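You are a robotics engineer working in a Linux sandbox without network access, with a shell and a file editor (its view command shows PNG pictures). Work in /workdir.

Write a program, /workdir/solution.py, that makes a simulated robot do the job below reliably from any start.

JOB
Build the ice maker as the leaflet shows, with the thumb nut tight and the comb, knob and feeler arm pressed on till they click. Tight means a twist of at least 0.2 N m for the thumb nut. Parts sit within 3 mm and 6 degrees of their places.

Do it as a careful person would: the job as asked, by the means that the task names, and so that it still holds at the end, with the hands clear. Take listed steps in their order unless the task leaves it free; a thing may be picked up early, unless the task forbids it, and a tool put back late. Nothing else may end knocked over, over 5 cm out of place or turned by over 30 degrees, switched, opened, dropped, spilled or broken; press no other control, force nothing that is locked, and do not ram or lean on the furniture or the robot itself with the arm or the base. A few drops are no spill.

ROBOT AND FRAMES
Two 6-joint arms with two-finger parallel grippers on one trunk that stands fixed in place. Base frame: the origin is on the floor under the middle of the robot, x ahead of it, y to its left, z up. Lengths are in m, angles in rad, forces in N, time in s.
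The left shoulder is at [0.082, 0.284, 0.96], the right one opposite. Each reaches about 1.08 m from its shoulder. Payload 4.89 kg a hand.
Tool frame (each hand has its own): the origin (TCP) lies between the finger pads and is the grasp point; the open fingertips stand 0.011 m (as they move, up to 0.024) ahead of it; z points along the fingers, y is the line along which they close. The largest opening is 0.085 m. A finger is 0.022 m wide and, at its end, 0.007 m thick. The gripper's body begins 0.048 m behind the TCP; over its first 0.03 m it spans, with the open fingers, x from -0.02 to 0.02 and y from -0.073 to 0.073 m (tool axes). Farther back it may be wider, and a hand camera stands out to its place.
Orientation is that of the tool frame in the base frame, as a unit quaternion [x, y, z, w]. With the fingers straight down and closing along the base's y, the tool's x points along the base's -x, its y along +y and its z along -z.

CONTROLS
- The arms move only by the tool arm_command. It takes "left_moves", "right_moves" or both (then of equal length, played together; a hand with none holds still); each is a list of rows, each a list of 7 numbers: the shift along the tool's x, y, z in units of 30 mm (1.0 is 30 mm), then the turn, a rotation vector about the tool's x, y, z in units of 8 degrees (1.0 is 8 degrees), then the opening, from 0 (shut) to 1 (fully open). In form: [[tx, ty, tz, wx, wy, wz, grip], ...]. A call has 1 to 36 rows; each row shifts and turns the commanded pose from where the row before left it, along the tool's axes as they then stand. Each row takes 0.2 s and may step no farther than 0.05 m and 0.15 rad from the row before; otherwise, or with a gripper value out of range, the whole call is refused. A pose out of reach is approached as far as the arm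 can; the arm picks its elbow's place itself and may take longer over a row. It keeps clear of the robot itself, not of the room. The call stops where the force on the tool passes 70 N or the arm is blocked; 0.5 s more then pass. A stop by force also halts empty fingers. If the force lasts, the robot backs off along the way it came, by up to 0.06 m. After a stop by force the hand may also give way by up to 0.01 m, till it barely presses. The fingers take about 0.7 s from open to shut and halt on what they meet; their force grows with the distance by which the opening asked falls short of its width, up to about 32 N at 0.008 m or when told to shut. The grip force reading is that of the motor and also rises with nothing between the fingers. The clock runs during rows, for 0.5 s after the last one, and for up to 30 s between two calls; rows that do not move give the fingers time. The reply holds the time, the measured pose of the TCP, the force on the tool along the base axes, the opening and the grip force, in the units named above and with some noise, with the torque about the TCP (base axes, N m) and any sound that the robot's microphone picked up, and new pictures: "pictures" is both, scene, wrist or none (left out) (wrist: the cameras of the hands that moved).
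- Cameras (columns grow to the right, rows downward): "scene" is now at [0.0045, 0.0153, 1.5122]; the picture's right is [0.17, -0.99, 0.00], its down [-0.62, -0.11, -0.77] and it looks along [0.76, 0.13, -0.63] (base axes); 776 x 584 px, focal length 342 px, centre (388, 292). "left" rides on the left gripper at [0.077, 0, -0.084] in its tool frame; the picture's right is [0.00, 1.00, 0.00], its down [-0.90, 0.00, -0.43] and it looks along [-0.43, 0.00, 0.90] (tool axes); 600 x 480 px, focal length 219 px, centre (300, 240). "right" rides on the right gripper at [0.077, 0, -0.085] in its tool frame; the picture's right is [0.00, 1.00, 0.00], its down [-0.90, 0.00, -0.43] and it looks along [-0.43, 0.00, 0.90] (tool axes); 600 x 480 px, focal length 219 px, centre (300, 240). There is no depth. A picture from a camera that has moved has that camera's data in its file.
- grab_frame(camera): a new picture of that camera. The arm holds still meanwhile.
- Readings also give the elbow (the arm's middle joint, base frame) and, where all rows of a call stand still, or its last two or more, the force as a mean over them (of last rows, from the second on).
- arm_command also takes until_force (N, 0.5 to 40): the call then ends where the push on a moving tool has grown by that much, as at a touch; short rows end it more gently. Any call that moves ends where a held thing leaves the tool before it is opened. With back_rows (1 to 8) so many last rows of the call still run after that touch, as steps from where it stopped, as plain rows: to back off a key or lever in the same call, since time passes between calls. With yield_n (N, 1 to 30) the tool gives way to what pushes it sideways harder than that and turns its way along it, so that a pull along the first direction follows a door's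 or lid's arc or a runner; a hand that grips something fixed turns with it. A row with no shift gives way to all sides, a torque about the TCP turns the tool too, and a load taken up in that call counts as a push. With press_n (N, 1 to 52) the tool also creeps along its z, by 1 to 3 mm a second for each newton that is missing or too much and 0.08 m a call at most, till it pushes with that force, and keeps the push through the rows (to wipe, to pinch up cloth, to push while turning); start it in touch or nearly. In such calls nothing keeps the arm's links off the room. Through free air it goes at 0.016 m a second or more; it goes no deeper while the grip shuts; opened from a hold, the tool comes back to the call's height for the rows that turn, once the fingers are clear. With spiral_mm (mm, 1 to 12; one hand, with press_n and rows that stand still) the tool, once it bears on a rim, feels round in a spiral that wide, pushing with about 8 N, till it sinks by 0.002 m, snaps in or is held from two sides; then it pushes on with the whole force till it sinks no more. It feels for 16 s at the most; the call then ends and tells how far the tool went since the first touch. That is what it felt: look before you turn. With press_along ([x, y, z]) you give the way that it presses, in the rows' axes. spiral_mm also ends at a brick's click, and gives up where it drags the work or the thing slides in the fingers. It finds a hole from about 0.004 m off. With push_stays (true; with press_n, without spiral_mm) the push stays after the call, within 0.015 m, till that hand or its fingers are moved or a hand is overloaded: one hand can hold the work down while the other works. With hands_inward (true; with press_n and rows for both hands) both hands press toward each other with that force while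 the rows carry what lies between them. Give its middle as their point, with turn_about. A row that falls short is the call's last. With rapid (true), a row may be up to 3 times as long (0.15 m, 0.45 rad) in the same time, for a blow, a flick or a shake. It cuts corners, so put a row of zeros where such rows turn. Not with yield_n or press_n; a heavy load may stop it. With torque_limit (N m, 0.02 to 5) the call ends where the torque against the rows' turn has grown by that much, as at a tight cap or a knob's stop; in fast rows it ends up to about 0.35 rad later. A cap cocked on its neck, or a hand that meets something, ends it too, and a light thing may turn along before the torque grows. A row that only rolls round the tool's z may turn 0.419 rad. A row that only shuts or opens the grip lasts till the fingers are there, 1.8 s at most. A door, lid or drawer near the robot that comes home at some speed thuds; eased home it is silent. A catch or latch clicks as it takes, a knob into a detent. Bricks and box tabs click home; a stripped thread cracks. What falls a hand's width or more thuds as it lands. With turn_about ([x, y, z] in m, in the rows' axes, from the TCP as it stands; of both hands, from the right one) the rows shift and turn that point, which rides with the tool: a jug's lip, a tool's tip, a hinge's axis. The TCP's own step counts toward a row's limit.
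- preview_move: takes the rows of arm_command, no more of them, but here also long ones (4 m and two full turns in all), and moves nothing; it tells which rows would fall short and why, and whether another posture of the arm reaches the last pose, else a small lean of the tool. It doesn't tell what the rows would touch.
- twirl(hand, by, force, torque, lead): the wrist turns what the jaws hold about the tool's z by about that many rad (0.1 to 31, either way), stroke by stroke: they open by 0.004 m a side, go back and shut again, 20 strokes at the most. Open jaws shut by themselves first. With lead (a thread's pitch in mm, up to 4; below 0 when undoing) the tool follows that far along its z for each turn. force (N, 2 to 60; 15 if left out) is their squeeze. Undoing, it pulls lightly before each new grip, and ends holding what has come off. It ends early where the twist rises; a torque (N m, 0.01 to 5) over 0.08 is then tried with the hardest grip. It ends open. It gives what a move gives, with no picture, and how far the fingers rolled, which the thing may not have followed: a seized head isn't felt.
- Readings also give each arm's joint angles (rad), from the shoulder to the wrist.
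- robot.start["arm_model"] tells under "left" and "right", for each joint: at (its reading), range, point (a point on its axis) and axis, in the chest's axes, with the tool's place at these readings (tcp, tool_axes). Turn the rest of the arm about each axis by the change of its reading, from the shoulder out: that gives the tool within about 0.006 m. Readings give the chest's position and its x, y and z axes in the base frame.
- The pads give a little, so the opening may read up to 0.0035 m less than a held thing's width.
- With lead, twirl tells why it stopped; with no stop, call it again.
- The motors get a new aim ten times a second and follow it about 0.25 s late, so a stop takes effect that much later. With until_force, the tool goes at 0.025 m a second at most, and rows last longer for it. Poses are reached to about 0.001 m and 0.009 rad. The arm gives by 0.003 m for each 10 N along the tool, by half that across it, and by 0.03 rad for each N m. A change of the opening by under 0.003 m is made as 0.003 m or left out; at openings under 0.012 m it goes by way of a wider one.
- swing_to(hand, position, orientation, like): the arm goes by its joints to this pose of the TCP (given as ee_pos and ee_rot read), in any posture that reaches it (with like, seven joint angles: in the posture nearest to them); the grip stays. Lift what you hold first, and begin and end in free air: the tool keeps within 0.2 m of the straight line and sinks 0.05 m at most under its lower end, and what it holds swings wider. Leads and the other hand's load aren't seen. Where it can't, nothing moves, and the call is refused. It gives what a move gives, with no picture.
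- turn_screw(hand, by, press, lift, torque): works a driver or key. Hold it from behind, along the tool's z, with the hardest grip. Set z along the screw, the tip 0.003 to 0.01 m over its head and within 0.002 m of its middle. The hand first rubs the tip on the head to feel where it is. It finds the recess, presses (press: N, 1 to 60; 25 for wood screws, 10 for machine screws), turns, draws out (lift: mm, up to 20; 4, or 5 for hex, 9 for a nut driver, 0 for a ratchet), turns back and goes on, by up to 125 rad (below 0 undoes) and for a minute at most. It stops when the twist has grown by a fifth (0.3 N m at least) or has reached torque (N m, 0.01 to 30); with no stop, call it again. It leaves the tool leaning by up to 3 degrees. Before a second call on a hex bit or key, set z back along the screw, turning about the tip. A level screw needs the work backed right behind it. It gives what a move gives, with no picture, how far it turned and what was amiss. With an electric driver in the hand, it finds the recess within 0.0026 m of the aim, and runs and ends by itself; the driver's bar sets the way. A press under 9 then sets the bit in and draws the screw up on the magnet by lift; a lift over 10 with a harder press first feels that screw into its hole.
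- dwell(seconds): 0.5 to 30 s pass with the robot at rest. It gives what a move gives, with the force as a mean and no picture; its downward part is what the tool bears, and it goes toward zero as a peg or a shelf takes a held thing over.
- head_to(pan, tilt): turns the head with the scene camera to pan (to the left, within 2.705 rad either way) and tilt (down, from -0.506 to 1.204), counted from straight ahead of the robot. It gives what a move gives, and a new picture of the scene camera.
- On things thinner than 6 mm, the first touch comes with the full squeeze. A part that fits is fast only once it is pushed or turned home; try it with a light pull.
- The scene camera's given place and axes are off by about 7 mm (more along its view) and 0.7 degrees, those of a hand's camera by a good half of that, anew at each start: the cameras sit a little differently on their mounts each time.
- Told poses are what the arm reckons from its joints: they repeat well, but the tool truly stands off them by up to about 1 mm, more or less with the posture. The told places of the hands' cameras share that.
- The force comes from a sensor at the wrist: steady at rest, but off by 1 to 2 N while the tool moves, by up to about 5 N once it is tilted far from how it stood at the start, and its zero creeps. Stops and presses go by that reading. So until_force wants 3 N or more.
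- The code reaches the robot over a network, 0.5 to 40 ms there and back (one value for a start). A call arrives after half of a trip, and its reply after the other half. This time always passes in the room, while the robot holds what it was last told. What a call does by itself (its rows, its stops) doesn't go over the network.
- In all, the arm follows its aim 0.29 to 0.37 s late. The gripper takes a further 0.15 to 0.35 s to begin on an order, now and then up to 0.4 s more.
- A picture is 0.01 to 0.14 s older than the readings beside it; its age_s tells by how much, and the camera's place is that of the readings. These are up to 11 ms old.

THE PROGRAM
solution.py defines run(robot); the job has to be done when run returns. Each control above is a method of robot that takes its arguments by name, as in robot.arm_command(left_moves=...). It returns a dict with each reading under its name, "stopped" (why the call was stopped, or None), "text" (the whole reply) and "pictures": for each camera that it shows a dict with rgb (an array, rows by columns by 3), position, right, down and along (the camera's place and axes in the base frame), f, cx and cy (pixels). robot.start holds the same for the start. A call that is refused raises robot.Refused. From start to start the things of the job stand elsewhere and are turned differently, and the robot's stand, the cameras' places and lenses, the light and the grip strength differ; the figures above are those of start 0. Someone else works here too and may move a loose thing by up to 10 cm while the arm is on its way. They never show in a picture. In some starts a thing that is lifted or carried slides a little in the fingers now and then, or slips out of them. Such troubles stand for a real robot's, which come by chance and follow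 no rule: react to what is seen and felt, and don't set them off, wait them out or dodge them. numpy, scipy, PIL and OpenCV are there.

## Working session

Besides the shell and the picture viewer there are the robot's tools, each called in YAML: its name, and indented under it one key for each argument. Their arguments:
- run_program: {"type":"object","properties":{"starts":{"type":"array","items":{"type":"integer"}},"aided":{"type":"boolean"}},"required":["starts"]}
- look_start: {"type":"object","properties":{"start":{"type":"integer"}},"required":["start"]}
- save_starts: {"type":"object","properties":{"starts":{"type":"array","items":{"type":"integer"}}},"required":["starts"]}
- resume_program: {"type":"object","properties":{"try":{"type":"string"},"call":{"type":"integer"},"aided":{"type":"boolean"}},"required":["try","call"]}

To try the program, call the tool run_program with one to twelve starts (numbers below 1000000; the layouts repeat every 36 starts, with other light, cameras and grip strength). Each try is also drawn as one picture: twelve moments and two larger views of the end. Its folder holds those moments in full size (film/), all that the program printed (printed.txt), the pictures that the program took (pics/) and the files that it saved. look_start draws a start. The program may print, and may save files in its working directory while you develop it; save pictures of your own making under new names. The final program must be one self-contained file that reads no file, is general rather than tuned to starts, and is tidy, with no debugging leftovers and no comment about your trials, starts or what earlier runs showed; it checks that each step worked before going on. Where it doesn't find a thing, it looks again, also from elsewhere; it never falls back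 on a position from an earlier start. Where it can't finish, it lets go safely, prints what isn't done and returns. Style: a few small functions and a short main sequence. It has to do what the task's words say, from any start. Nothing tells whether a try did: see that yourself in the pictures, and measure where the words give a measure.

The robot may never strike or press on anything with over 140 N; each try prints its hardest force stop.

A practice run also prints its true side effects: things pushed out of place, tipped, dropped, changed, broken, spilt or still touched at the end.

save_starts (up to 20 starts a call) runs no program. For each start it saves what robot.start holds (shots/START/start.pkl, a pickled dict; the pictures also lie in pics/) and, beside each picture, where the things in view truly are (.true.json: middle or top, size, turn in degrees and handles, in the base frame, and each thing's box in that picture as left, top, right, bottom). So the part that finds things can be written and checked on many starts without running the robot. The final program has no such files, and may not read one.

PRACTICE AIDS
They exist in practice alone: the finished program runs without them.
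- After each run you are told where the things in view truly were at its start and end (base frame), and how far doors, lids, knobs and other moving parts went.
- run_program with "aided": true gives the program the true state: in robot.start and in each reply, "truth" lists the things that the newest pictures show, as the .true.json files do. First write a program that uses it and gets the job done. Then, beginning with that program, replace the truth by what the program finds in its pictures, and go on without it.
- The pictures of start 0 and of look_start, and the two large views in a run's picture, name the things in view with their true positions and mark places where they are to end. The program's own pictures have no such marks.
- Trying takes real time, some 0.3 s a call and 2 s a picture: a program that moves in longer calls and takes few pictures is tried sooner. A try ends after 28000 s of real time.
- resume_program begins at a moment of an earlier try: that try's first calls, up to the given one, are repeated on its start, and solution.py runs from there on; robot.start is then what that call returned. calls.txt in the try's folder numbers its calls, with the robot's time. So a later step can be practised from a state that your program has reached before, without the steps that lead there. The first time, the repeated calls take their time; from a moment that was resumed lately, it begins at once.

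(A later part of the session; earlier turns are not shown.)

```bash
cd /workdir && cat src/c_vision.py src/d_search.py
```

```text
# ---------------------------------------------------------------- seeing

MOUNT = pose((76.85, -0.14, -84.6), (0, -25.5, 0)) @ flat(yaw=90)
HAND_OUTLINE = np.array([       # stretches of the open hand's outline, in the tool frame
    (-10.97, 42.74, -24.19, -10.98, 42.77, 5.0), (-5.0, 42.71, 11.16, 6.0, 42.59, 10.91),
    (10.95, 43.18, 7.66, 10.96, 47.61, 7.84), (11.04, 49.05, 5.99, 11.03, 49.09, 0.02),
    (8.17, 58.11, -30.84, 7.42, 63.29, -32.25), (12.1, 73.6, -42.62, 12.39, 71.57, -56.28),
    (-11.93, 60.46, -53.34, -11.98, 61.91, -42.4), (17.7, 39.07, -55.8, 17.63, 32.29, -63.76),
    (10.43, 6.5, -48.55, 10.63, 12.0, -48.5)]).reshape(-1, 2, 3)
LYING = (30, 30, 0.2, 0.1, 0.1, 30)     # how far a thing on the counter may be off a guess
LOOSE = (10, 10, 10, 15, 15, 15)        # the same for one that has fallen
CELL, PAD = 2.0, 90


def sample(image, uv):
    uv = uv.astype(np.float32)
    return cv2.remap(image, uv[..., 0], uv[..., 1], cv2.INTER_CUBIC, borderMode=cv2.BORDER_REPLICATE)


def grain(rgb):
    """Edge direction at each pixel as cosine and sine of its double; near 0 where no edge is."""
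    log = cv2.GaussianBlur(np.log(np.maximum(rgb, 0) + 25), (0, 0), 0.7)
    gx, gy = cv2.Sobel(log, -1, 1, 0, scale=1 / 8), cv2.Sobel(log, -1, 0, 1, scale=1 / 8)
    xx, yy, xy = ((a * b).mean(2) for a, b in ((gx, gx), (gy, gy), (gx, gy)))
    return np.dstack([xx - yy, 2 * xy]) / (xx + yy + 0.02 ** 2)[..., None]


def doubled(n):
    return np.stack([n[..., 0] ** 2 - n[..., 1] ** 2, 2 * n[..., 0] * n[..., 1]], -1)


class View:
    """One picture of a hand camera, with the pose that the hand had."""

    def __init__(self, picture, tcp, mount, width):
        self.rgb = picture["rgb"].astype(np.float32)
        self.f, self.centre = picture["f"], np.array([picture["cx"], picture["cy"]]) - 0.5
        told = np.stack([picture["right"], picture["down"], picture["along"]], 1)
        self.tool = pose(tcp, turn_of(told @ MOUNT[:3, :3].T))
        self.camera = self.tool @ mount
        self.hand = hand_shape(round(width)), self.tool

    def pixel(self, points):
        local = carry(inv(self.camera), points)
        return self.centre + self.f * local[..., :2] / np.maximum(local[..., 2:], 10)

    def shows(self, points, others):
        """Which of these points are in the picture and hidden by none of the other things."""
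        seen = (abs(self.pixel(points) - self.centre) < self.centre - 3).all(1)
        for shape, T in others:
            seen &= ~shape.hides(carry(inv(T), points), (inv(T) @ self.camera)[:3, 3])
        return seen

    def across(self, points, along):
        """Pixels of these edge points and the edges' normals there."""
        uv = self.pixel(points)
        return uv, unit(self.pixel(points + 0.1 * along) - uv) @ [[0, -1], [1, 0]]

    def edges_of(self, shape, T, others):
        k = shape.seen_from((inv(T) @ self.camera)[:3, 3])
        points, along = carry(T, shape.points[k]), shape.along[k] @ T[:3, :3].T
        end_on = abs((unit(points - self.camera[:3, 3]) * along).sum(1)) > 0.96
        keep = self.shows(points, [self.hand, *others]) & ~end_on
        return points[keep], along[keep]

    def nearest_edge(self, uv, n, reach):
        """Distance along n to the likeliest edge within reach (pixels), and its contrast."""
        s = np.arange(-2 * reach - 2, 2 * reach + 2.5) / 2
        line, side = uv[:, None] + s[:, None] * n[:, None], n[:, None] @ [[0, 1], [-1, 0]]
        profile = sum(sample(self.rgb, line + d * side) for d in (-1, 0, 1)) / 3
        slope = norm(profile[:, 2:] - profile[:, :-2], axis=2) / np.sqrt(3)
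        a, b, c, s = slope[:, :-2], slope[:, 1:-1], slope[:, 2:], s[2:-2]
        merit = np.where((b > a) & (b >= c), np.sqrt(b) * np.exp(-(s / reach) ** 2), 0)
        best = np.arange(len(uv)), merit.argmax(1)
        a, b, c = a[best], b[best], c[best]
        return s[best[1]] + np.clip((a - c) / (a - 2 * b + c - 1e-6), -1, 1) / 4, b * (merit[best] > 0)

    def pull(self, points, along, about, reach):
        """Normal equations for the shift and turn that bring edge points onto the picture's edges."""
        uv, n = self.across(points, along)
        off, contrast = self.nearest_edge(uv, n, reach)
        weight = contrast ** 2 / (contrast ** 2 + 64) / (1 + (4 * off / reach) ** 2)
        depth = carry(inv(self.camera), points)[:, 2:]
        push = np.c_[self.f * n, -(n * (uv - self.centre)).sum(1)] / depth @ self.camera[:3, :3].T
        axes = about[:3, :3]
        J = np.c_[push @ axes, np.radians(np.cross(points - about[:3, 3], push)) @ axes]
        return J.T * weight @ J, J.T @ (weight * off)

    @cached_property
    def grain(self):
        return grain(self.rgb)

    @cached_property
    def clear(self):
        """1 at the pixels that the hand does not cover."""
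        uv = np.dstack(np.meshgrid(*(np.arange(1.5, n, 4) for n in self.rgb.shape[1::-1])))
        far = carry(self.camera, 300 * np.dstack([(uv - self.centre) / self.f, 1 + 0 * uv[..., 0]]))
        clear = self.shows(far.reshape(-1, 3), [self.hand]).reshape(uv.shape[:2])
        return cv2.resize(cv2.erode(clear.astype(np.float32), None), None, fx=4, fy=4)


def calibrate(picture):
    """The camera's true pose on the hand, from the outline of the open fingers."""
    view = View(picture, (0, 0, 0), MOUNT, 85)
    view.camera = MOUNT
    start, end = HAND_OUTLINE[:, None, 0], HAND_OUTLINE[:, None, 1]
    points = (start + (end - start) * np.linspace(0.04, 0.96, 14)[:, None]).reshape(-1, 3)
    along = np.repeat(unit(end - start)[:, 0], 14, 0)
    points, along = np.vstack([points, points * (1, -1, 1)]), np.vstack([along, along * (-1, 1, -1)])
    log = cv2.GaussianBlur(np.log(view.rgb.mean(2) + 20), (0, 0), 2)
    slope = np.dstack([cv2.Sobel(log, -1, 1, 0), cv2.Sobel(log, -1, 0, 1)])
    slope /= norm(slope, axis=2, keepdims=True) + 0.4
    shifts = np.mgrid[-9:10, -9:10, -20:21:2].reshape(3, -1).T @ MOUNT[:3, :3].T
    merit = (sample(slope, view.pixel(points - shifts[:, None])) * view.across(points, along)[1]).sum((1, 2))
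    about, stiff = pose(MOUNT[:3, 3]), np.diag(1 / np.square((10, 10, 10, 0.6, 0.6, 0.6)))
    move = np.r_[-shifts[merit.argmax()], 0, 0, 0]
    for reach in (5, 4, 3, 3, 2, 2, 1.5, 1.5):
        moved = carry(about @ pose(move[:3], move[3:]) @ inv(about), points)
        uv, n = view.across(moved, along)
        bright, dark = sample(view.rgb, np.stack([uv + reach * n, uv - reach * n])).mean(2)
        keep = (bright > dark + 15) & view.shows(moved, [])
        H, b = view.pull(moved[keep], along[keep], about, reach)
        move += np.linalg.solve(H + stiff, b - stiff @ move)
    return about @ inv(pose(move[:3], move[3:])) @ inv(about) @ MOUNT


def fit(shape, T, views, spread=LYING, others=(), reaches=(3, 2, 2, 1.5, 1.5), about=None):
    """Moves a shape from pose T, as far as spread allows, till its edges lie on the pictures'."""
    about = pose(carry(T, shape.middle)) if about is None else about
    stiff, move, start = np.diag(1 / np.square(spread)), np.zeros(6), inv(about) @ T
    for i, reach in enumerate(reaches):
        if i % 3 == 0:
            edges = [(view, *view.edges_of(shape, T, others)) for view in views]
            edges = [(v, carry(inv(T), p), d @ T[:3, :3]) for v, p, d in edges if len(p)]
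        H, b = stiff, -stiff @ move
        for view, points, along in edges:
            more = view.pull(carry(T, points), along @ T[:3, :3].T, about @ pose(move[:3]), reach)
            H, b = H + more[0], b + more[1]
        move = move + np.linalg.solve(H, b)
        T = about @ pose(move[:3], move[3:]) @ start
    return T


def likeness(shape, T, views, others=(), moves=np.eye(4)[None]):
    """How well the pictures show the shape's edges, from 0 up to 1, after each of these moves."""
    total, count, turns = np.zeros(len(moves)), 5, moves[:, :3, :3].transpose(0, 2, 1)
    for view in views:
        points, along = view.edges_of(shape, T, others)
        if len(points):
            uv, n = view.across(points @ turns + moves[:, None, :3, 3], along @ turns)
            total, count = total + (sample(view.grain, uv) * doubled(n)).sum((1, 2)), count + len(points)
    return total.squeeze() / count


def grid_of_moves(x=(0,), y=(0,), z=(0,), tip=(0,), yaw=(0,)):
    return np.array([pose(move[:3], (0, *move[3:])) for move in product(x, y, z, tip, yaw)])


NUDGES = grid_of_moves(x=range(-5, 6), y=range(-5, 6))


def refine(shape, T, views, others=(), moves=NUDGES, spread=LYING, about=None, doubts=0):
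    """Tries all these moves, so as not to take one edge for another, and fits the best."""
    about = pose(carry(T, shape.middle)) if about is None else about
    moves = about @ moves @ inv(about)
    move = moves[(likeness(shape, T, views, others, moves) - doubts).argmax()]
    return fit(shape, move @ T, views, spread, others, about=about)


SPINS = grid_of_moves(x=(-0.5, 0, 0.5), y=(-0.5, 0, 0.5), yaw=range(-90, 90, 2))


def aligned(part, T, views, others):
    """The thermostat is round, so its tabs alone tell how it is turned."""
    if part is not THERMOSTAT:
        return T
    doubts = 0.12 * np.sqrt(abs(SPINS[:, 1, 0]))
    tabs = refine(TAB_ENDS, T, views, others, SPINS, (0.5, 0.5, 0.2, 0.1, 0.1, 30), T, doubts)
    return T @ flat(yaw=yaw_of(inv(T) @ tabs))


@cache
def jolts(shape, spread, size):
    """Random moves in the ways that spread leaves free; each shifts the corners by about size."""
    levers = [norm(np.delete(shape.corners - shape.middle, i, 1), axis=1).max() for i in range(3)]
    scale = size * np.r_[1, 1, 1, np.degrees(1) / levers] * (np.array(spread) > 1)
    steps = np.vstack([np.zeros(6), np.random.default_rng(size).normal(size=(300, 6))]) * scale
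    return np.array([pose(step[:3], step[3:]) for step in steps])


def polish(shape, T, views, others, spread):
    for size in (4, 2, 1):
        T = refine(shape, T, views, others, jolts(shape, spread, size), spread, T @ pose(shape.middle))
    return T


def coloured(rgb, colour):
    r, g, b = np.moveaxis(np.log(np.maximum(rgb, 0) + 10), -1, 0)
    light = rgb.max(-1)
    return {"blue": b - r > 0.24, "red": r - g > 0.42, "gold": (g - b > 0.42) & (r - g < 0.42),
            "dark": light < 115,
            "pale": (light > 90) & (abs(r - g) < 0.2) & (abs(g - b) < 0.27)}[colour]


def tint_match(part, T, views, others=()):
    """How well the part shows its colours, from 0 up to 1, for the colour that fits worst."""
    hits = {colour: [] for colour, _ in part.tints}
    for view in views:
        for colour, points in part.tints_seen_from((inv(T) @ view.camera)[:3, 3]):
            points = carry(T, points)
            points = points[view.shows(points + 8 * unit(view.camera[:3, 3] - points), [view.hand, *others])]
            if len(points):
                hits[colour] += list(coloured(sample(view.rgb, view.pixel(points)[None])[0], colour))
    return min(min(1, 1.3 * np.mean(hit)) if hit else 0.8 * (rank > 0) for rank, hit in enumerate(hits.values()))


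def some(items, count):
    return items[np.random.default_rng(0).permutation(len(items))[:count]]


class Chart:
    """The pictures laid onto level planes over a patch of the counter, as seen from above."""

    def __init__(self, views, low, high, things=()):
        self.views, self.low, self.things, self.layers = views, np.array(low, float), things, {}
        self.grid = np.dstack(np.meshgrid(*(np.arange(a, b, CELL / 2) for a, b in zip(low, high))))

    def layer(self, z):
        """Edge directions and colours at this height as a mean over the views, and where it is free."""
        if z not in self.layers:
            points = np.dstack([self.grid, np.full(self.grid.shape[:2], COUNTER + z)])
            cells, total, weights = points[::2, ::2], 0, 0.01
            for view in self.views:
                uv = view.pixel(points).astype(np.float32)
                rgb = sample(view.rgb, uv)
                steep = (unit(view.camera[:3, 3] - cells)[..., 2:] ** 4).astype(np.float32)
                weight = cv2.remap(view.clear, uv[::2, ::2], None, cv2.INTER_LINEAR)[..., None] * steep
                edges = grain(rgb)
                edges = cv2.GaussianBlur(edges, (0, 0), 1.2) - cv2.blur(edges, (15, 15))
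                total, weights = total + weight * np.dstack([edges, rgb])[::2, ::2], weights + weight
            free = ~occupied(cells.reshape(-1, 3), self.things).reshape(cells.shape[:2])
            self.layers[z] = *np.dsplit(total / weights, [2]), free
        return self.layers[z]

    def votes(self, z, what):
        """How far the cells at this height are free, or show this colour or this edge direction."""
        edges, rgb, free = self.layer(z)
        if isinstance(what, str):
            return np.pad(np.float32(free if what == "free" else coloured(rgb, what)), PAD)
        return np.pad(edges @ -np.float32([np.cos(what), np.sin(what)]), PAD)

    def guesses(self, part, rest, level):
        """Scores and poses of the part, the way up that rest has, at this height over the counter."""
        def tally(points, whats):
            total = np.zeros(self.grid[::2, ::2].shape[:2], np.float32)
            for (j, i, k), what in zip(np.round(points / (CELL, CELL, 4)).astype(int).tolist(), whats):
                total += votes(4 * k, what)[PAD + i:, PAD + j:][:len(total), :total.shape[1]]
            return total / len(points)

        rest = pose((0, 0, -COUNTER)) @ rest
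        shape, eye, votes = part.shape, carry(inv(rest), (0, 0, 5000)), cache(self.votes)
        k = shape.seen_from(eye)
        k = k[(abs(shape.along[k] @ rest[2, :3]) < 0.6) & (carry(rest, shape.points[k])[:, 2] > 3)]
        k = k[np.unique(np.round(carry(rest, shape.points[k])[:, :2] / 1.3), axis=0, return_index=True)[1]]
        weight, k = np.sqrt(len(k)), some(k, 70)
        spots = [(what, some(p, 8)) for what, p in (*part.tints_seen_from(eye), ("free", shape.inner)) if len(p)]
        step = min(15, 190 / norm(carry(rest, shape.corners)[:, :2], axis=1).max())
        for yaw in np.arange(0, 1 + (part.period if tilt_of(rest) < 1 else 360), step):
            S = flat(z=level, yaw=yaw) @ rest
            angles = np.round(np.arctan2(*doubled(shape.along[k] @ S[:2, :3].T).T[::-1]) * 2) / 2
            score = weight * tally(carry(S, shape.points[k]), angles.tolist())
            score *= 0.5 + np.min([tally(carry(S, p), [what] * len(p)) for what, p in spots], 0)
            for _ in range(3):
                i, j = np.unravel_index(score.argmax(), score.shape)
                yield score[i, j], flat(*self.low + CELL * np.array((j, i)), COUNTER) @ S
                score[max(0, i - 6):i + 7, max(0, j - 6):j + 7] = -1


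def occupied(points, things):
    inside = np.zeros(len(points), bool)
    for shape, T in things:
        inside |= shape.holds(carry(inv(T), points))
    return inside


def resting(part, R):
    """The part turned by R, with its middle at x = y = 0 and its lowest corner on the counter."""
    R = pose(turn=turn_of(R))
    return pose((*-carry(R, part.shape.middle)[:2], COUNTER - carry(R, part.shape.corners)[:, 2].min())) @ R


def tumbles(part):
    """Ways up in which a fallen part may lie."""
    for tilt in np.arange(0, 181, 22.5):
        count = max(1, 4 * round(4 * np.sin(np.radians(tilt))))
        for side in np.arange(0, max(1, part.period), 360 / count):
            rest = resting(part, pose(turn=(tilt, 0, 0)) @ flat(yaw=side))
            if carry(rest, part.shape.middle)[2] < COUNTER + 42:
                yield rest


def gap_between(part, T1, T2):
    """How far the part's corners move, at most, from one pose to the other."""
    corners = part.shape.corners if part.period == 360 else np.array([(0, 0, 0), (0, 0, 15)])
    return norm(carry(T1, corners) - carry(T2, corners), axis=1).max()


def flattened(T):
    return flat(*T[:2, 3], COUNTER, yaw_of(T))


def lies_flat(part, T):
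    return gap_between(part, T, flattened(T)) < 4


def settled(part, T):
    return flattened(T) if lies_flat(part, T) else T


def nearest_views(views, T, count=3):
    good = [v for v in views if v.shows(T[None, :3, 3], [v.hand])[0]]
    return sorted(good, key=lambda v: norm(v.camera[:3, 3] - T[:3, 3]))[:count]


def merit_of(part, T, views, others=()):
    return likeness(part.shape, T, views, others) * (0.2 + 0.8 * tint_match(part, T, views, others))


def evidence_for(part, T, views, others):
    """Grows with the length of the pictures' edges that the part accounts for at this pose."""
    total = 0
    for view in views:
        uv, n = view.across(*view.edges_of(part.shape, T, others))
        if len(uv):
            _, cell, crowd = np.unique(np.round(uv / 2) @ (1, 1000), return_inverse=True, return_counts=True)
            total += (((sample(view.grain, uv[None])[0] * doubled(n)).sum(1) - 0.25) / crowd[cell]).sum()
    return total * tint_match(part, T, views, others)


def possible(part, T, others):
    """Whether the part would lie on something at this pose, and within nothing."""
    inner = carry(T, part.shape.inner)
    low = inner[:, 2].min() - COUNTER
    return part is MOLD or (low > -5 and (low < 8 or occupied(inner - (0, 0, 9), others).any())
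                            and occupied(inner, others).mean() < 0.2)


def alike(part, T1, T2):
    return gap_between(part, T1, T2) < 12 and T1[:3, 2] @ T2[:3, 2] > 0.85


def shortlist(part, chart, around, rests, level, count):
    """The best guesses that are possible and differ from each other."""
    poses, guesses = [], [guess for rest in rests for guess in chart.guesses(part, rest, level)]
    for _, T in sorted(guesses, key=lambda guess: -guess[0]):
        if possible(part, T, around(part, T)) and not any(alike(part, T, other) for other in poses):
            poses.append(T)
        if len(poses) == count:
            break
    return poses


def detect(part, chart, around, fallen=False):
    """The part's likeliest pose, or None; around(part, T) gives the other things."""
    guesses, found = shortlist(part, chart, around, [resting(part, np.eye(4))], 0, 10), [(0, None)]
    for level in range(0, 73, 8) if fallen else ():
        guesses += shortlist(part, chart, around, tumbles(part), level, 15 if level else 40)
    for T in guesses:
        views, others = nearest_views(chart.views, T @ pose(part.shape.middle)), around(part, T)
        T = polish(part.shape, T, views, others, LOOSE if fallen else LYING)
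        if possible(part, T, others) and merit_of(part, T, views, others) > part.plain:
            found.append((evidence_for(part, T, chart.views, others), aligned(part, T, views, others)))
    return max(found, key=lambda finding: finding[0])[1]
```

```bash
cd /workdir && cat src/e_arm.py src/f_plan.py
```

```text
# ---------------------------------------------------------------- the arms

DOWN = pose(turn=(0, 180, 0))
HIGH = COUNTER + 100        # whatever travels passes above this


def leaned(T, lean):
    """The pose turned about its own origin by a rotation vector in the base's axes."""
    return pose(T[:3, 3], lean) @ pose(turn=turn_of(T))


def lean_of(tool):
    return tilt_of(tool @ DOWN)


def raised(T, by):
    return pose((0, 0, by)) @ T


def backed(T, by):
    return T @ pose((0, 0, -by))


class Arm:
    def __init__(self, robot, side):
        self.robot, self.side = robot, side
        self.sign = 1 if side == "left" else -1
        self.shoulder = np.array([60, 420 * self.sign, 960])
        self.mount = calibrate(robot.start["pictures"][side])
        self.opening, self.clicked = 85.0, False
        self.load, self.held = None, np.eye(4)      # the part in the fingers and its pose in them
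        self.note(robot.start)

    def note(self, reply):
        turn = Rotation.from_quat(reply[self.side + "_ee_rot"]).as_rotvec(degrees=True)
        self.tool = pose(1000 * np.array(reply[self.side + "_ee_pos"]), turn)
        self.width = 1000 * reply[self.side + "_width"]
        self.force = np.array(reply[self.side + "_ft_force"])
        self.clicked |= any(sound in str(reply.get("heard")) for sound in ("snap", "click"))
        return reply

    def posture(self, T):
        """Spare reach at this tool pose, and the heading of the plane in which the arm bends."""
        wrist = T[:3, 3] - 242 * T[:3, 2] - self.shoulder
        heading = np.arctan2(wrist[1], wrist[0]) + self.sign * np.arcsin(134 / norm(wrist[:2]))
        ahead = np.array([np.cos(heading), np.sin(heading), 0])
        end = wrist - 100 * unit(np.cross(T[:3, 2], np.cross((0, 0, 1), ahead)))
        return 817 - np.hypot(end @ ahead, end[2]), np.degrees(heading)

    def angles(self, T):
        """The tool's lean about the base's x and y, and its yaw as the wrist has to wind it."""
        lean = unit(np.cross((0, 0, -1), T[:3, 2])) * lean_of(T)
        heading = self.posture(T)[1]
        yaw = yaw_of(leaned(T, -lean) @ DOWN)
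        return np.r_[lean[:2], heading + (yaw - heading + 180) % 360 - 180]

    def reaches(self, T):
        """Whether the arm gets there, without its wrist wound up or down on the counter."""
        spare, heading = self.posture(T)
        return spare > 6 and abs(self.angles(T)[2] - heading) < 160 and T[:3, 2] @ flat(yaw=heading)[:3, 0] < 0.66

    def stretched(self, T):
        """The pose, leaned outward as far as is needed to reach it."""
        outward = unit(np.cross(T[:3, 3] - self.shoulder, (0, 0, 1)))
        for _ in range(20):
            if self.posture(T)[0] > 8:
                break
            T = leaned(T, 2 * outward)
        return T

    def drawn_up(self, T, by):
        """A load goes straight up; empty fingers draw back along themselves."""
        return self.stretched(raised(T, by) if self.load else backed(T, by / -T[2, 2]))

    def lifted(self, T):
        """The pose drawn up till the hand and its load pass over all that is on the counter."""
        ends = np.vstack([(0, 0, 24), *(carry(self.held, self.load.shape.corners) if self.load else ())])
        height = HIGH + 30 * (lean_of(T) > 38)
        for _ in range(2):
            T = self.drawn_up(T, max(0, height - carry(T, ends)[:, 2].min()))
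        return T

    def way_up(self):
        top = self.lifted(self.tool)
        return self.drawn_up(self.tool, min(25, top[2, 3] - self.tool[2, 3])), top

    def command(self, rows, **options):
        rows = [[*map(float, r), self.opening / 85] for r in rows]
        for i in range(0, len(rows), 36):
            reply = self.note(self.robot.arm_command(**{self.side + "_moves": rows[i:i + 36]}, **options))
            if reply["stopped"]:
                break
        if self.load and (self.width < 3 or "left the tool" in str(reply["stopped"])):
            part, T, self.load, self.held = self.load, self.tool @ self.held, None, np.eye(4)
            raise Astray(part, T, "has slipped out of the fingers")
        return reply

    def move(self, *way, step=40.0, **options):
        """Goes in straight lines through these poses; tells whether it was stopped."""
        rows, T = [], self.tool
        for goal in way:
            ends = [np.r_[P[:3, 3], self.angles(P)] for P in (T, goal)]
            change = ends[1] - ends[0]
            count = int(max(norm(change[:3]) / step, norm(change[3:]) / 7)) + 1
            for x in np.linspace(*ends, count + 1)[1:]:
                after = pose(x[:3], (*x[3:5], 0)) @ flat(yaw=x[5]) @ DOWN
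                rows.append(np.r_[(inv(T) @ after)[:3, 3] / 30, turn_of(inv(T) @ after) / 8])
                T = after
        return self.command(rows, **options)["stopped"]

    def go(self, *way, **options):
        """Moves through what should be free air."""
        stopped = self.move(*way, **options)
        if stopped or norm(self.force) > 25 or norm(self.tool[:3, 3] - way[-1][:3, 3]) > 20:
            raise Mishap(f"the {self.side} arm did not get through")

    def settle(self, goal):
        """Corrects till the joints, which stick a little, have the tool or its load at the goal."""
        held = self.held
        self.go(goal @ inv(held), step=15)
        for _ in range(6):
            miss = inv(goal) @ self.tool @ held
            if norm(miss[:2, 3]) < 0.45 and abs(miss[2, 3]) < 1.2 and abs(turn_of(miss)).max() < 0.45:
                break
            self.go(self.tool @ held @ pose(-0.7 * miss[:3, 3], -0.7 * turn_of(miss)) @ inv(held))

    def lower(self, goal, clear):
        """Lets the tool or its load down till it bears."""
        self.settle(raised(goal, clear))
        self.move(raised(goal, -3) @ inv(self.held), step=1.5, until_force=6)

    def height_over(self, goal):
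        return (self.tool @ self.held - goal)[2, 3]

    def let_go(self, play):
        self.load, self.held = None, np.eye(4)
        self.set_opening(self.width + play)
        self.go(*self.way_up(), step=15)

    def set_opening(self, width):
        self.opening = min(85.0, width)
        self.command(np.zeros((1, 6)))

    def look(self):
        picture = self.command(np.zeros((1, 6)), pictures="wrist")["pictures"][self.side]
        return View(picture, self.tool[:3, 3], self.mount, self.width)


# ---------------------------------------------------------------- choosing grips and places

LEANS = (0, 10, -10, 20, -20, 30, -30)


@dataclass
class Hold:
    """One way for one arm to hold a part."""
    arm: Arm
    tool: np.ndarray    # in the part's frame
    width: float
    opening: float
    cost: float


def twins(part, T):
    """The poses in which the part looks the same as at T."""
    return [T @ flat(yaw=yaw) for yaw in range(0, 360, part.period or 30)]


def holds_of(part, arms, leans=(0,), grips=None):
    for arm, (rank, (x, y, z, yaw, width)), flip, lean in product(
            arms, enumerate(grips or part.grips), (0, 180), leans):
        tips = flat(x, y, z + 9 * abs(np.sin(np.radians(lean))), yaw + flip + 90)
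        tool = backed(tips @ DOWN @ pose(turn=(0, lean, 0)), tip_length(width))
        cost = 150 * (part.period == 360 and rank > 0)
        yield Hold(arm, tool, width, min(85, width + part.play), cost)


@cache
def odd_holds(part, arm):
    """Holds from all sides, for a part that has fallen over or is hard to get at."""
    holds, play = [], min(8, part.play)
    for (x, y, z, yaw, width), lean, aside, depth in product(
            part.pinches, range(0, 360, 10), (0, 4, -4), (9, 5, 2)):
        tool = flat(x, y, z, yaw + 90) @ pose(turn=(0, lean, 0)) @ pose((aside, 0, depth - tip_length(width)))
        if not clash(hand_shape(round(width + play)), tool, part.shape, np.eye(4), 1):
            cost = 400 - 15 * depth + 8 * abs(aside)
            holds += [Hold(arm, tool @ flat(yaw=flip), width, width + play, cost) for flip in (0, 180)]
    return holds


def hold_in(arm):
    return Hold(arm, inv(arm.held), arm.width, min(85, arm.width + arm.load.play), 0)


def in_reach(hold, T, rise=25):
    return all(hold.arm.reaches(backed(T @ hold.tool, by)) for by in (0, rise))


def strain(hold, T):
    """Grows as the hand leans or turns its camera away from the robot, and as the arm reaches out."""
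    tool = T @ hold.tool
    return abs(hold.arm.angles(tool)[2]) + max(0, 60 - hold.arm.posture(tool)[0]) + 8 * lean_of(tool)


def has_room(hold, T, things, margin=2.4):
    bodies = hand_shape(round(hold.opening)), CAMERA
    return not any(clash(body, T @ hold.tool, *thing, margin) for body in bodies for thing in things)


def from_above(hold, T):
    """Whether the hand comes down steeply enough and stays off the counter."""
    tool = T @ hold.tool
    bodies = hand_shape(round(hold.width)), hand_shape(round(hold.opening)), CAMERA
    return tool[2, 2] < -0.56 and all(carry(tool, body.corners)[:, 2].min() > COUNTER + 1.2 for body in bodies)


def suiting(holds, rest):
    return [hold for hold in holds if from_above(hold, rest)]


def landed(T):
    """A part that is let go of nearly upright tips onto its foot."""
    return T if tilt_of(T) > 45 else flattened(T)


def between(T1, T2, count=5):
    move = inv(T1) @ T2
    return [T1 @ pose(s * move[:3, 3], s * turn_of(move)) for s in np.linspace(0, 1, count)]


class Layout:
    """Where the things are, and what follows from that for the arms."""

    def __init__(self, arms):
        self.arms = arms
        self.where = {}     # poses of the mold and of the loose parts
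        self.built = {}     # poses of the parts that are in, in the mold's frame
        self.area = None    # outline of the patch of counter on which the kit was laid out
        self.back = np.inf  # the x beyond which tall things may stand

    def around(self, part=None, T=None):
        """The other things, given this pose of one of them; what is built goes with the mold."""
        poses = self.where | ({} if T is None else {part: T})
        poses |= {other: poses[MOLD] @ seat for other, seat in self.built.items()}
        poses |= {arm.load: arm.tool @ arm.held for arm in self.arms if arm.load}
        return [(other.shape, S) for other, S in poses.items() if other is not part]

    def mark_area(self):
        corners = np.vstack([carry(T, shape.corners) for shape, T in self.around()])[:, :2]
        front = corners * (0, 1) + (corners[:, 0].min(), 0)
        self.area = ConvexHull(np.vstack([corners, front]))
        self.back = carry(self.where[MOLD], MOLD.shape.middle)[0] + 110

    def on_area(self, part, T):
        sides = self.area.equations
        return (carry(T, part.shape.corners)[:, :2] @ sides[:, :2].T + sides[:, 2]).max() < 6

    def can_take(self, hold, part, T):
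        """Whether the hand gets there, with camera and wrist clear of what stands behind the kit."""
        tool = T @ hold.tool
        return (from_above(hold, T) and (tool @ MOUNT)[0, 3] < self.back
                and (tool[0, 2] > -0.2 or backed(tool, 380)[0, 3] < self.back - 40)
                and in_reach(hold, T) and has_room(hold, T, self.around(part)))

    def takes(self, part, holds):
        """Those of the holds with which the part can be taken as it lies, the best first."""
        T = self.where[part]
        return sorted((hold for hold in holds if self.can_take(hold, part, T)),
                      key=lambda hold: hold.cost + strain(hold, T))

    def puts(self, part, holds, M, margin=0.2):
        """The holds with which the part goes into a mold at M, each with the seat that suits it best."""
        maker, found = [(MOLD.shape, np.eye(4)), *((p.shape, T) for p, T in self.built.items())], []
        for hold in holds:
            seats = [seat for seat in twins(part, pose(part.place))
                     if in_reach(hold, M @ seat, part.entry + 6)]
            seat = min(seats, key=lambda seat: strain(hold, M @ seat), default=None)
            if seats and has_room(hold, seat, maker, margin):
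                found.append((hold, seat))
        return found

    def direct_way(self, part):
        def cost(way):
            return way[0].cost + strain(way[0], self.where[part]) + strain(way[0], self.where[MOLD] @ way[1])
        holds = self.takes(part, holds_of(part, self.arms)) if tilt_of(self.where[part]) < 15 else ()
        return min(self.puts(part, holds, self.where[MOLD]), key=cost, default=None)

    def hemmed_in(self, part, T, M):
        """Whether the part would be struck as the mold goes to M, or be out of grasp beside it."""
        finished = [(MOLD.shape, M)] + [(other.shape, M @ pose(other.place)) for other in STEPS]
        path = between(self.where[MOLD], M)[1:] if M is not self.where[MOLD] else ()
        return (any(clash(MOLD.shape, P, part.shape, T, 10) for P in path)
                or not any(has_room(hold, T, finished, 5) for hold in holds_of(part, self.arms[:1])))

    def free_spots(self, part, rest, T, M):
        """Poses of the part, the way up that rest has, with room all round; the nearest to T first."""
        grid = np.mgrid[500:1000:20, -660:660:20].reshape(2, -1).T
        grid = grid[np.argsort(norm(grid - carry(T, part.shape.middle)[:2], axis=1))]
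        for margin, xy, turn in product((20, 8), grid, sorted(range(-180, 180, 30), key=abs)):
            S = flat(*xy, 0, yaw_of(T) + turn) @ rest
            if (self.on_area(part, S) and not any(clash(part.shape, S, *thing, margin) for thing in self.around(part))
                    and not (tilt_of(rest) < 1 and self.hemmed_in(part, S, M))):
                yield S

    def stages(self, part, M):
        """Ways up to set the part down in, each with holds to get it there and holds to go on with."""
        T, upright = self.where[part], resting(part, np.eye(4))
        puts = [hold for hold, _ in self.puts(part, holds_of(part, self.arms), M)]
        yield upright, self.takes(part, holds_of(part, self.arms, LEANS)), puts
        holds = [hold for arm in self.arms for hold in odd_holds(part, arm)]
        takes = self.takes(part, holds)
        yield upright, takes, puts
        if tilt_of(T) > 50:
            nearly = resting(part, leaned(T, unit(np.cross(T[:3, 2], (0, 0, 1))) * (tilt_of(T) - 22)))
            yield nearly, takes, puts
            onward = suiting(holds, upright) + suiting(holds, nearly)
            for way in (T, *(pose(turn=(90, 0, 0)) @ flat(yaw=side) for side in range(0, 360, 90))):
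                yield resting(part, way), takes, onward

    def relay(self, part, M):
        """A hold and a spot to set the part down at, on its way into a mold at M."""
        for rest, takes, onward in self.stages(part, M):
            takes, onward = suiting(takes, rest)[:40], suiting(onward, landed(rest))[:200]
            for S in self.free_spots(part, rest, self.where[part], M) if takes and onward else ():
                if any(in_reach(hold, landed(S), 50) and self.can_take(hold, part, landed(S)) for hold in onward):
                    for hold in takes:
                        if self.can_take(hold, part, S):
                            return hold, S
        raise Astray(part, self.where[part], "cannot be taken as it lies")

    def arms_for(self, part, M):
        over = M @ flat(*part.place) @ flat(*part.grips[0][:2], part.grips[0][2] + part.entry + 30) @ DOWN
        return [arm for arm in self.arms if arm.posture(over)[0] > 12]

    def in_the_way(self, M):
        return [part for part, T in self.where.items() if part is not MOLD and self.hemmed_in(part, T, M)]

    def mold_spot(self):
        """The handiest pose of the mold in which an upright hand reaches all its empty places."""
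        M, todo = self.where[MOLD], [part for part in STEPS if part not in self.built]
        if all(self.arms_for(part, M) for part in todo):
            return M
        takers = {part: {hold.arm for hold in self.takes(part, holds_of(part, self.arms))}
                  for part in todo if part in self.where}
        spots = []
        for x, y in product(range(-160, 1, 10), range(-100, 101, 10)):
            S = pose((x, y, 0)) @ M
            arms = {part: set(self.arms_for(part, S)) for part in todo}
            if all(arms.values()) and self.on_area(MOLD, pose((20, 0, 0)) @ S):
                spots.append((np.hypot(x, y) + 15 * sum(not arms[p] & takers[p] for p in takers), S))
        if not spots:
            raise Mishap("there is no room to draw the mold nearer")
        spots.sort(key=lambda spot: spot[0])
        return min(spots[:60], key=lambda spot: spot[0] + 25 * len(self.in_the_way(spot[1])))[1]
```

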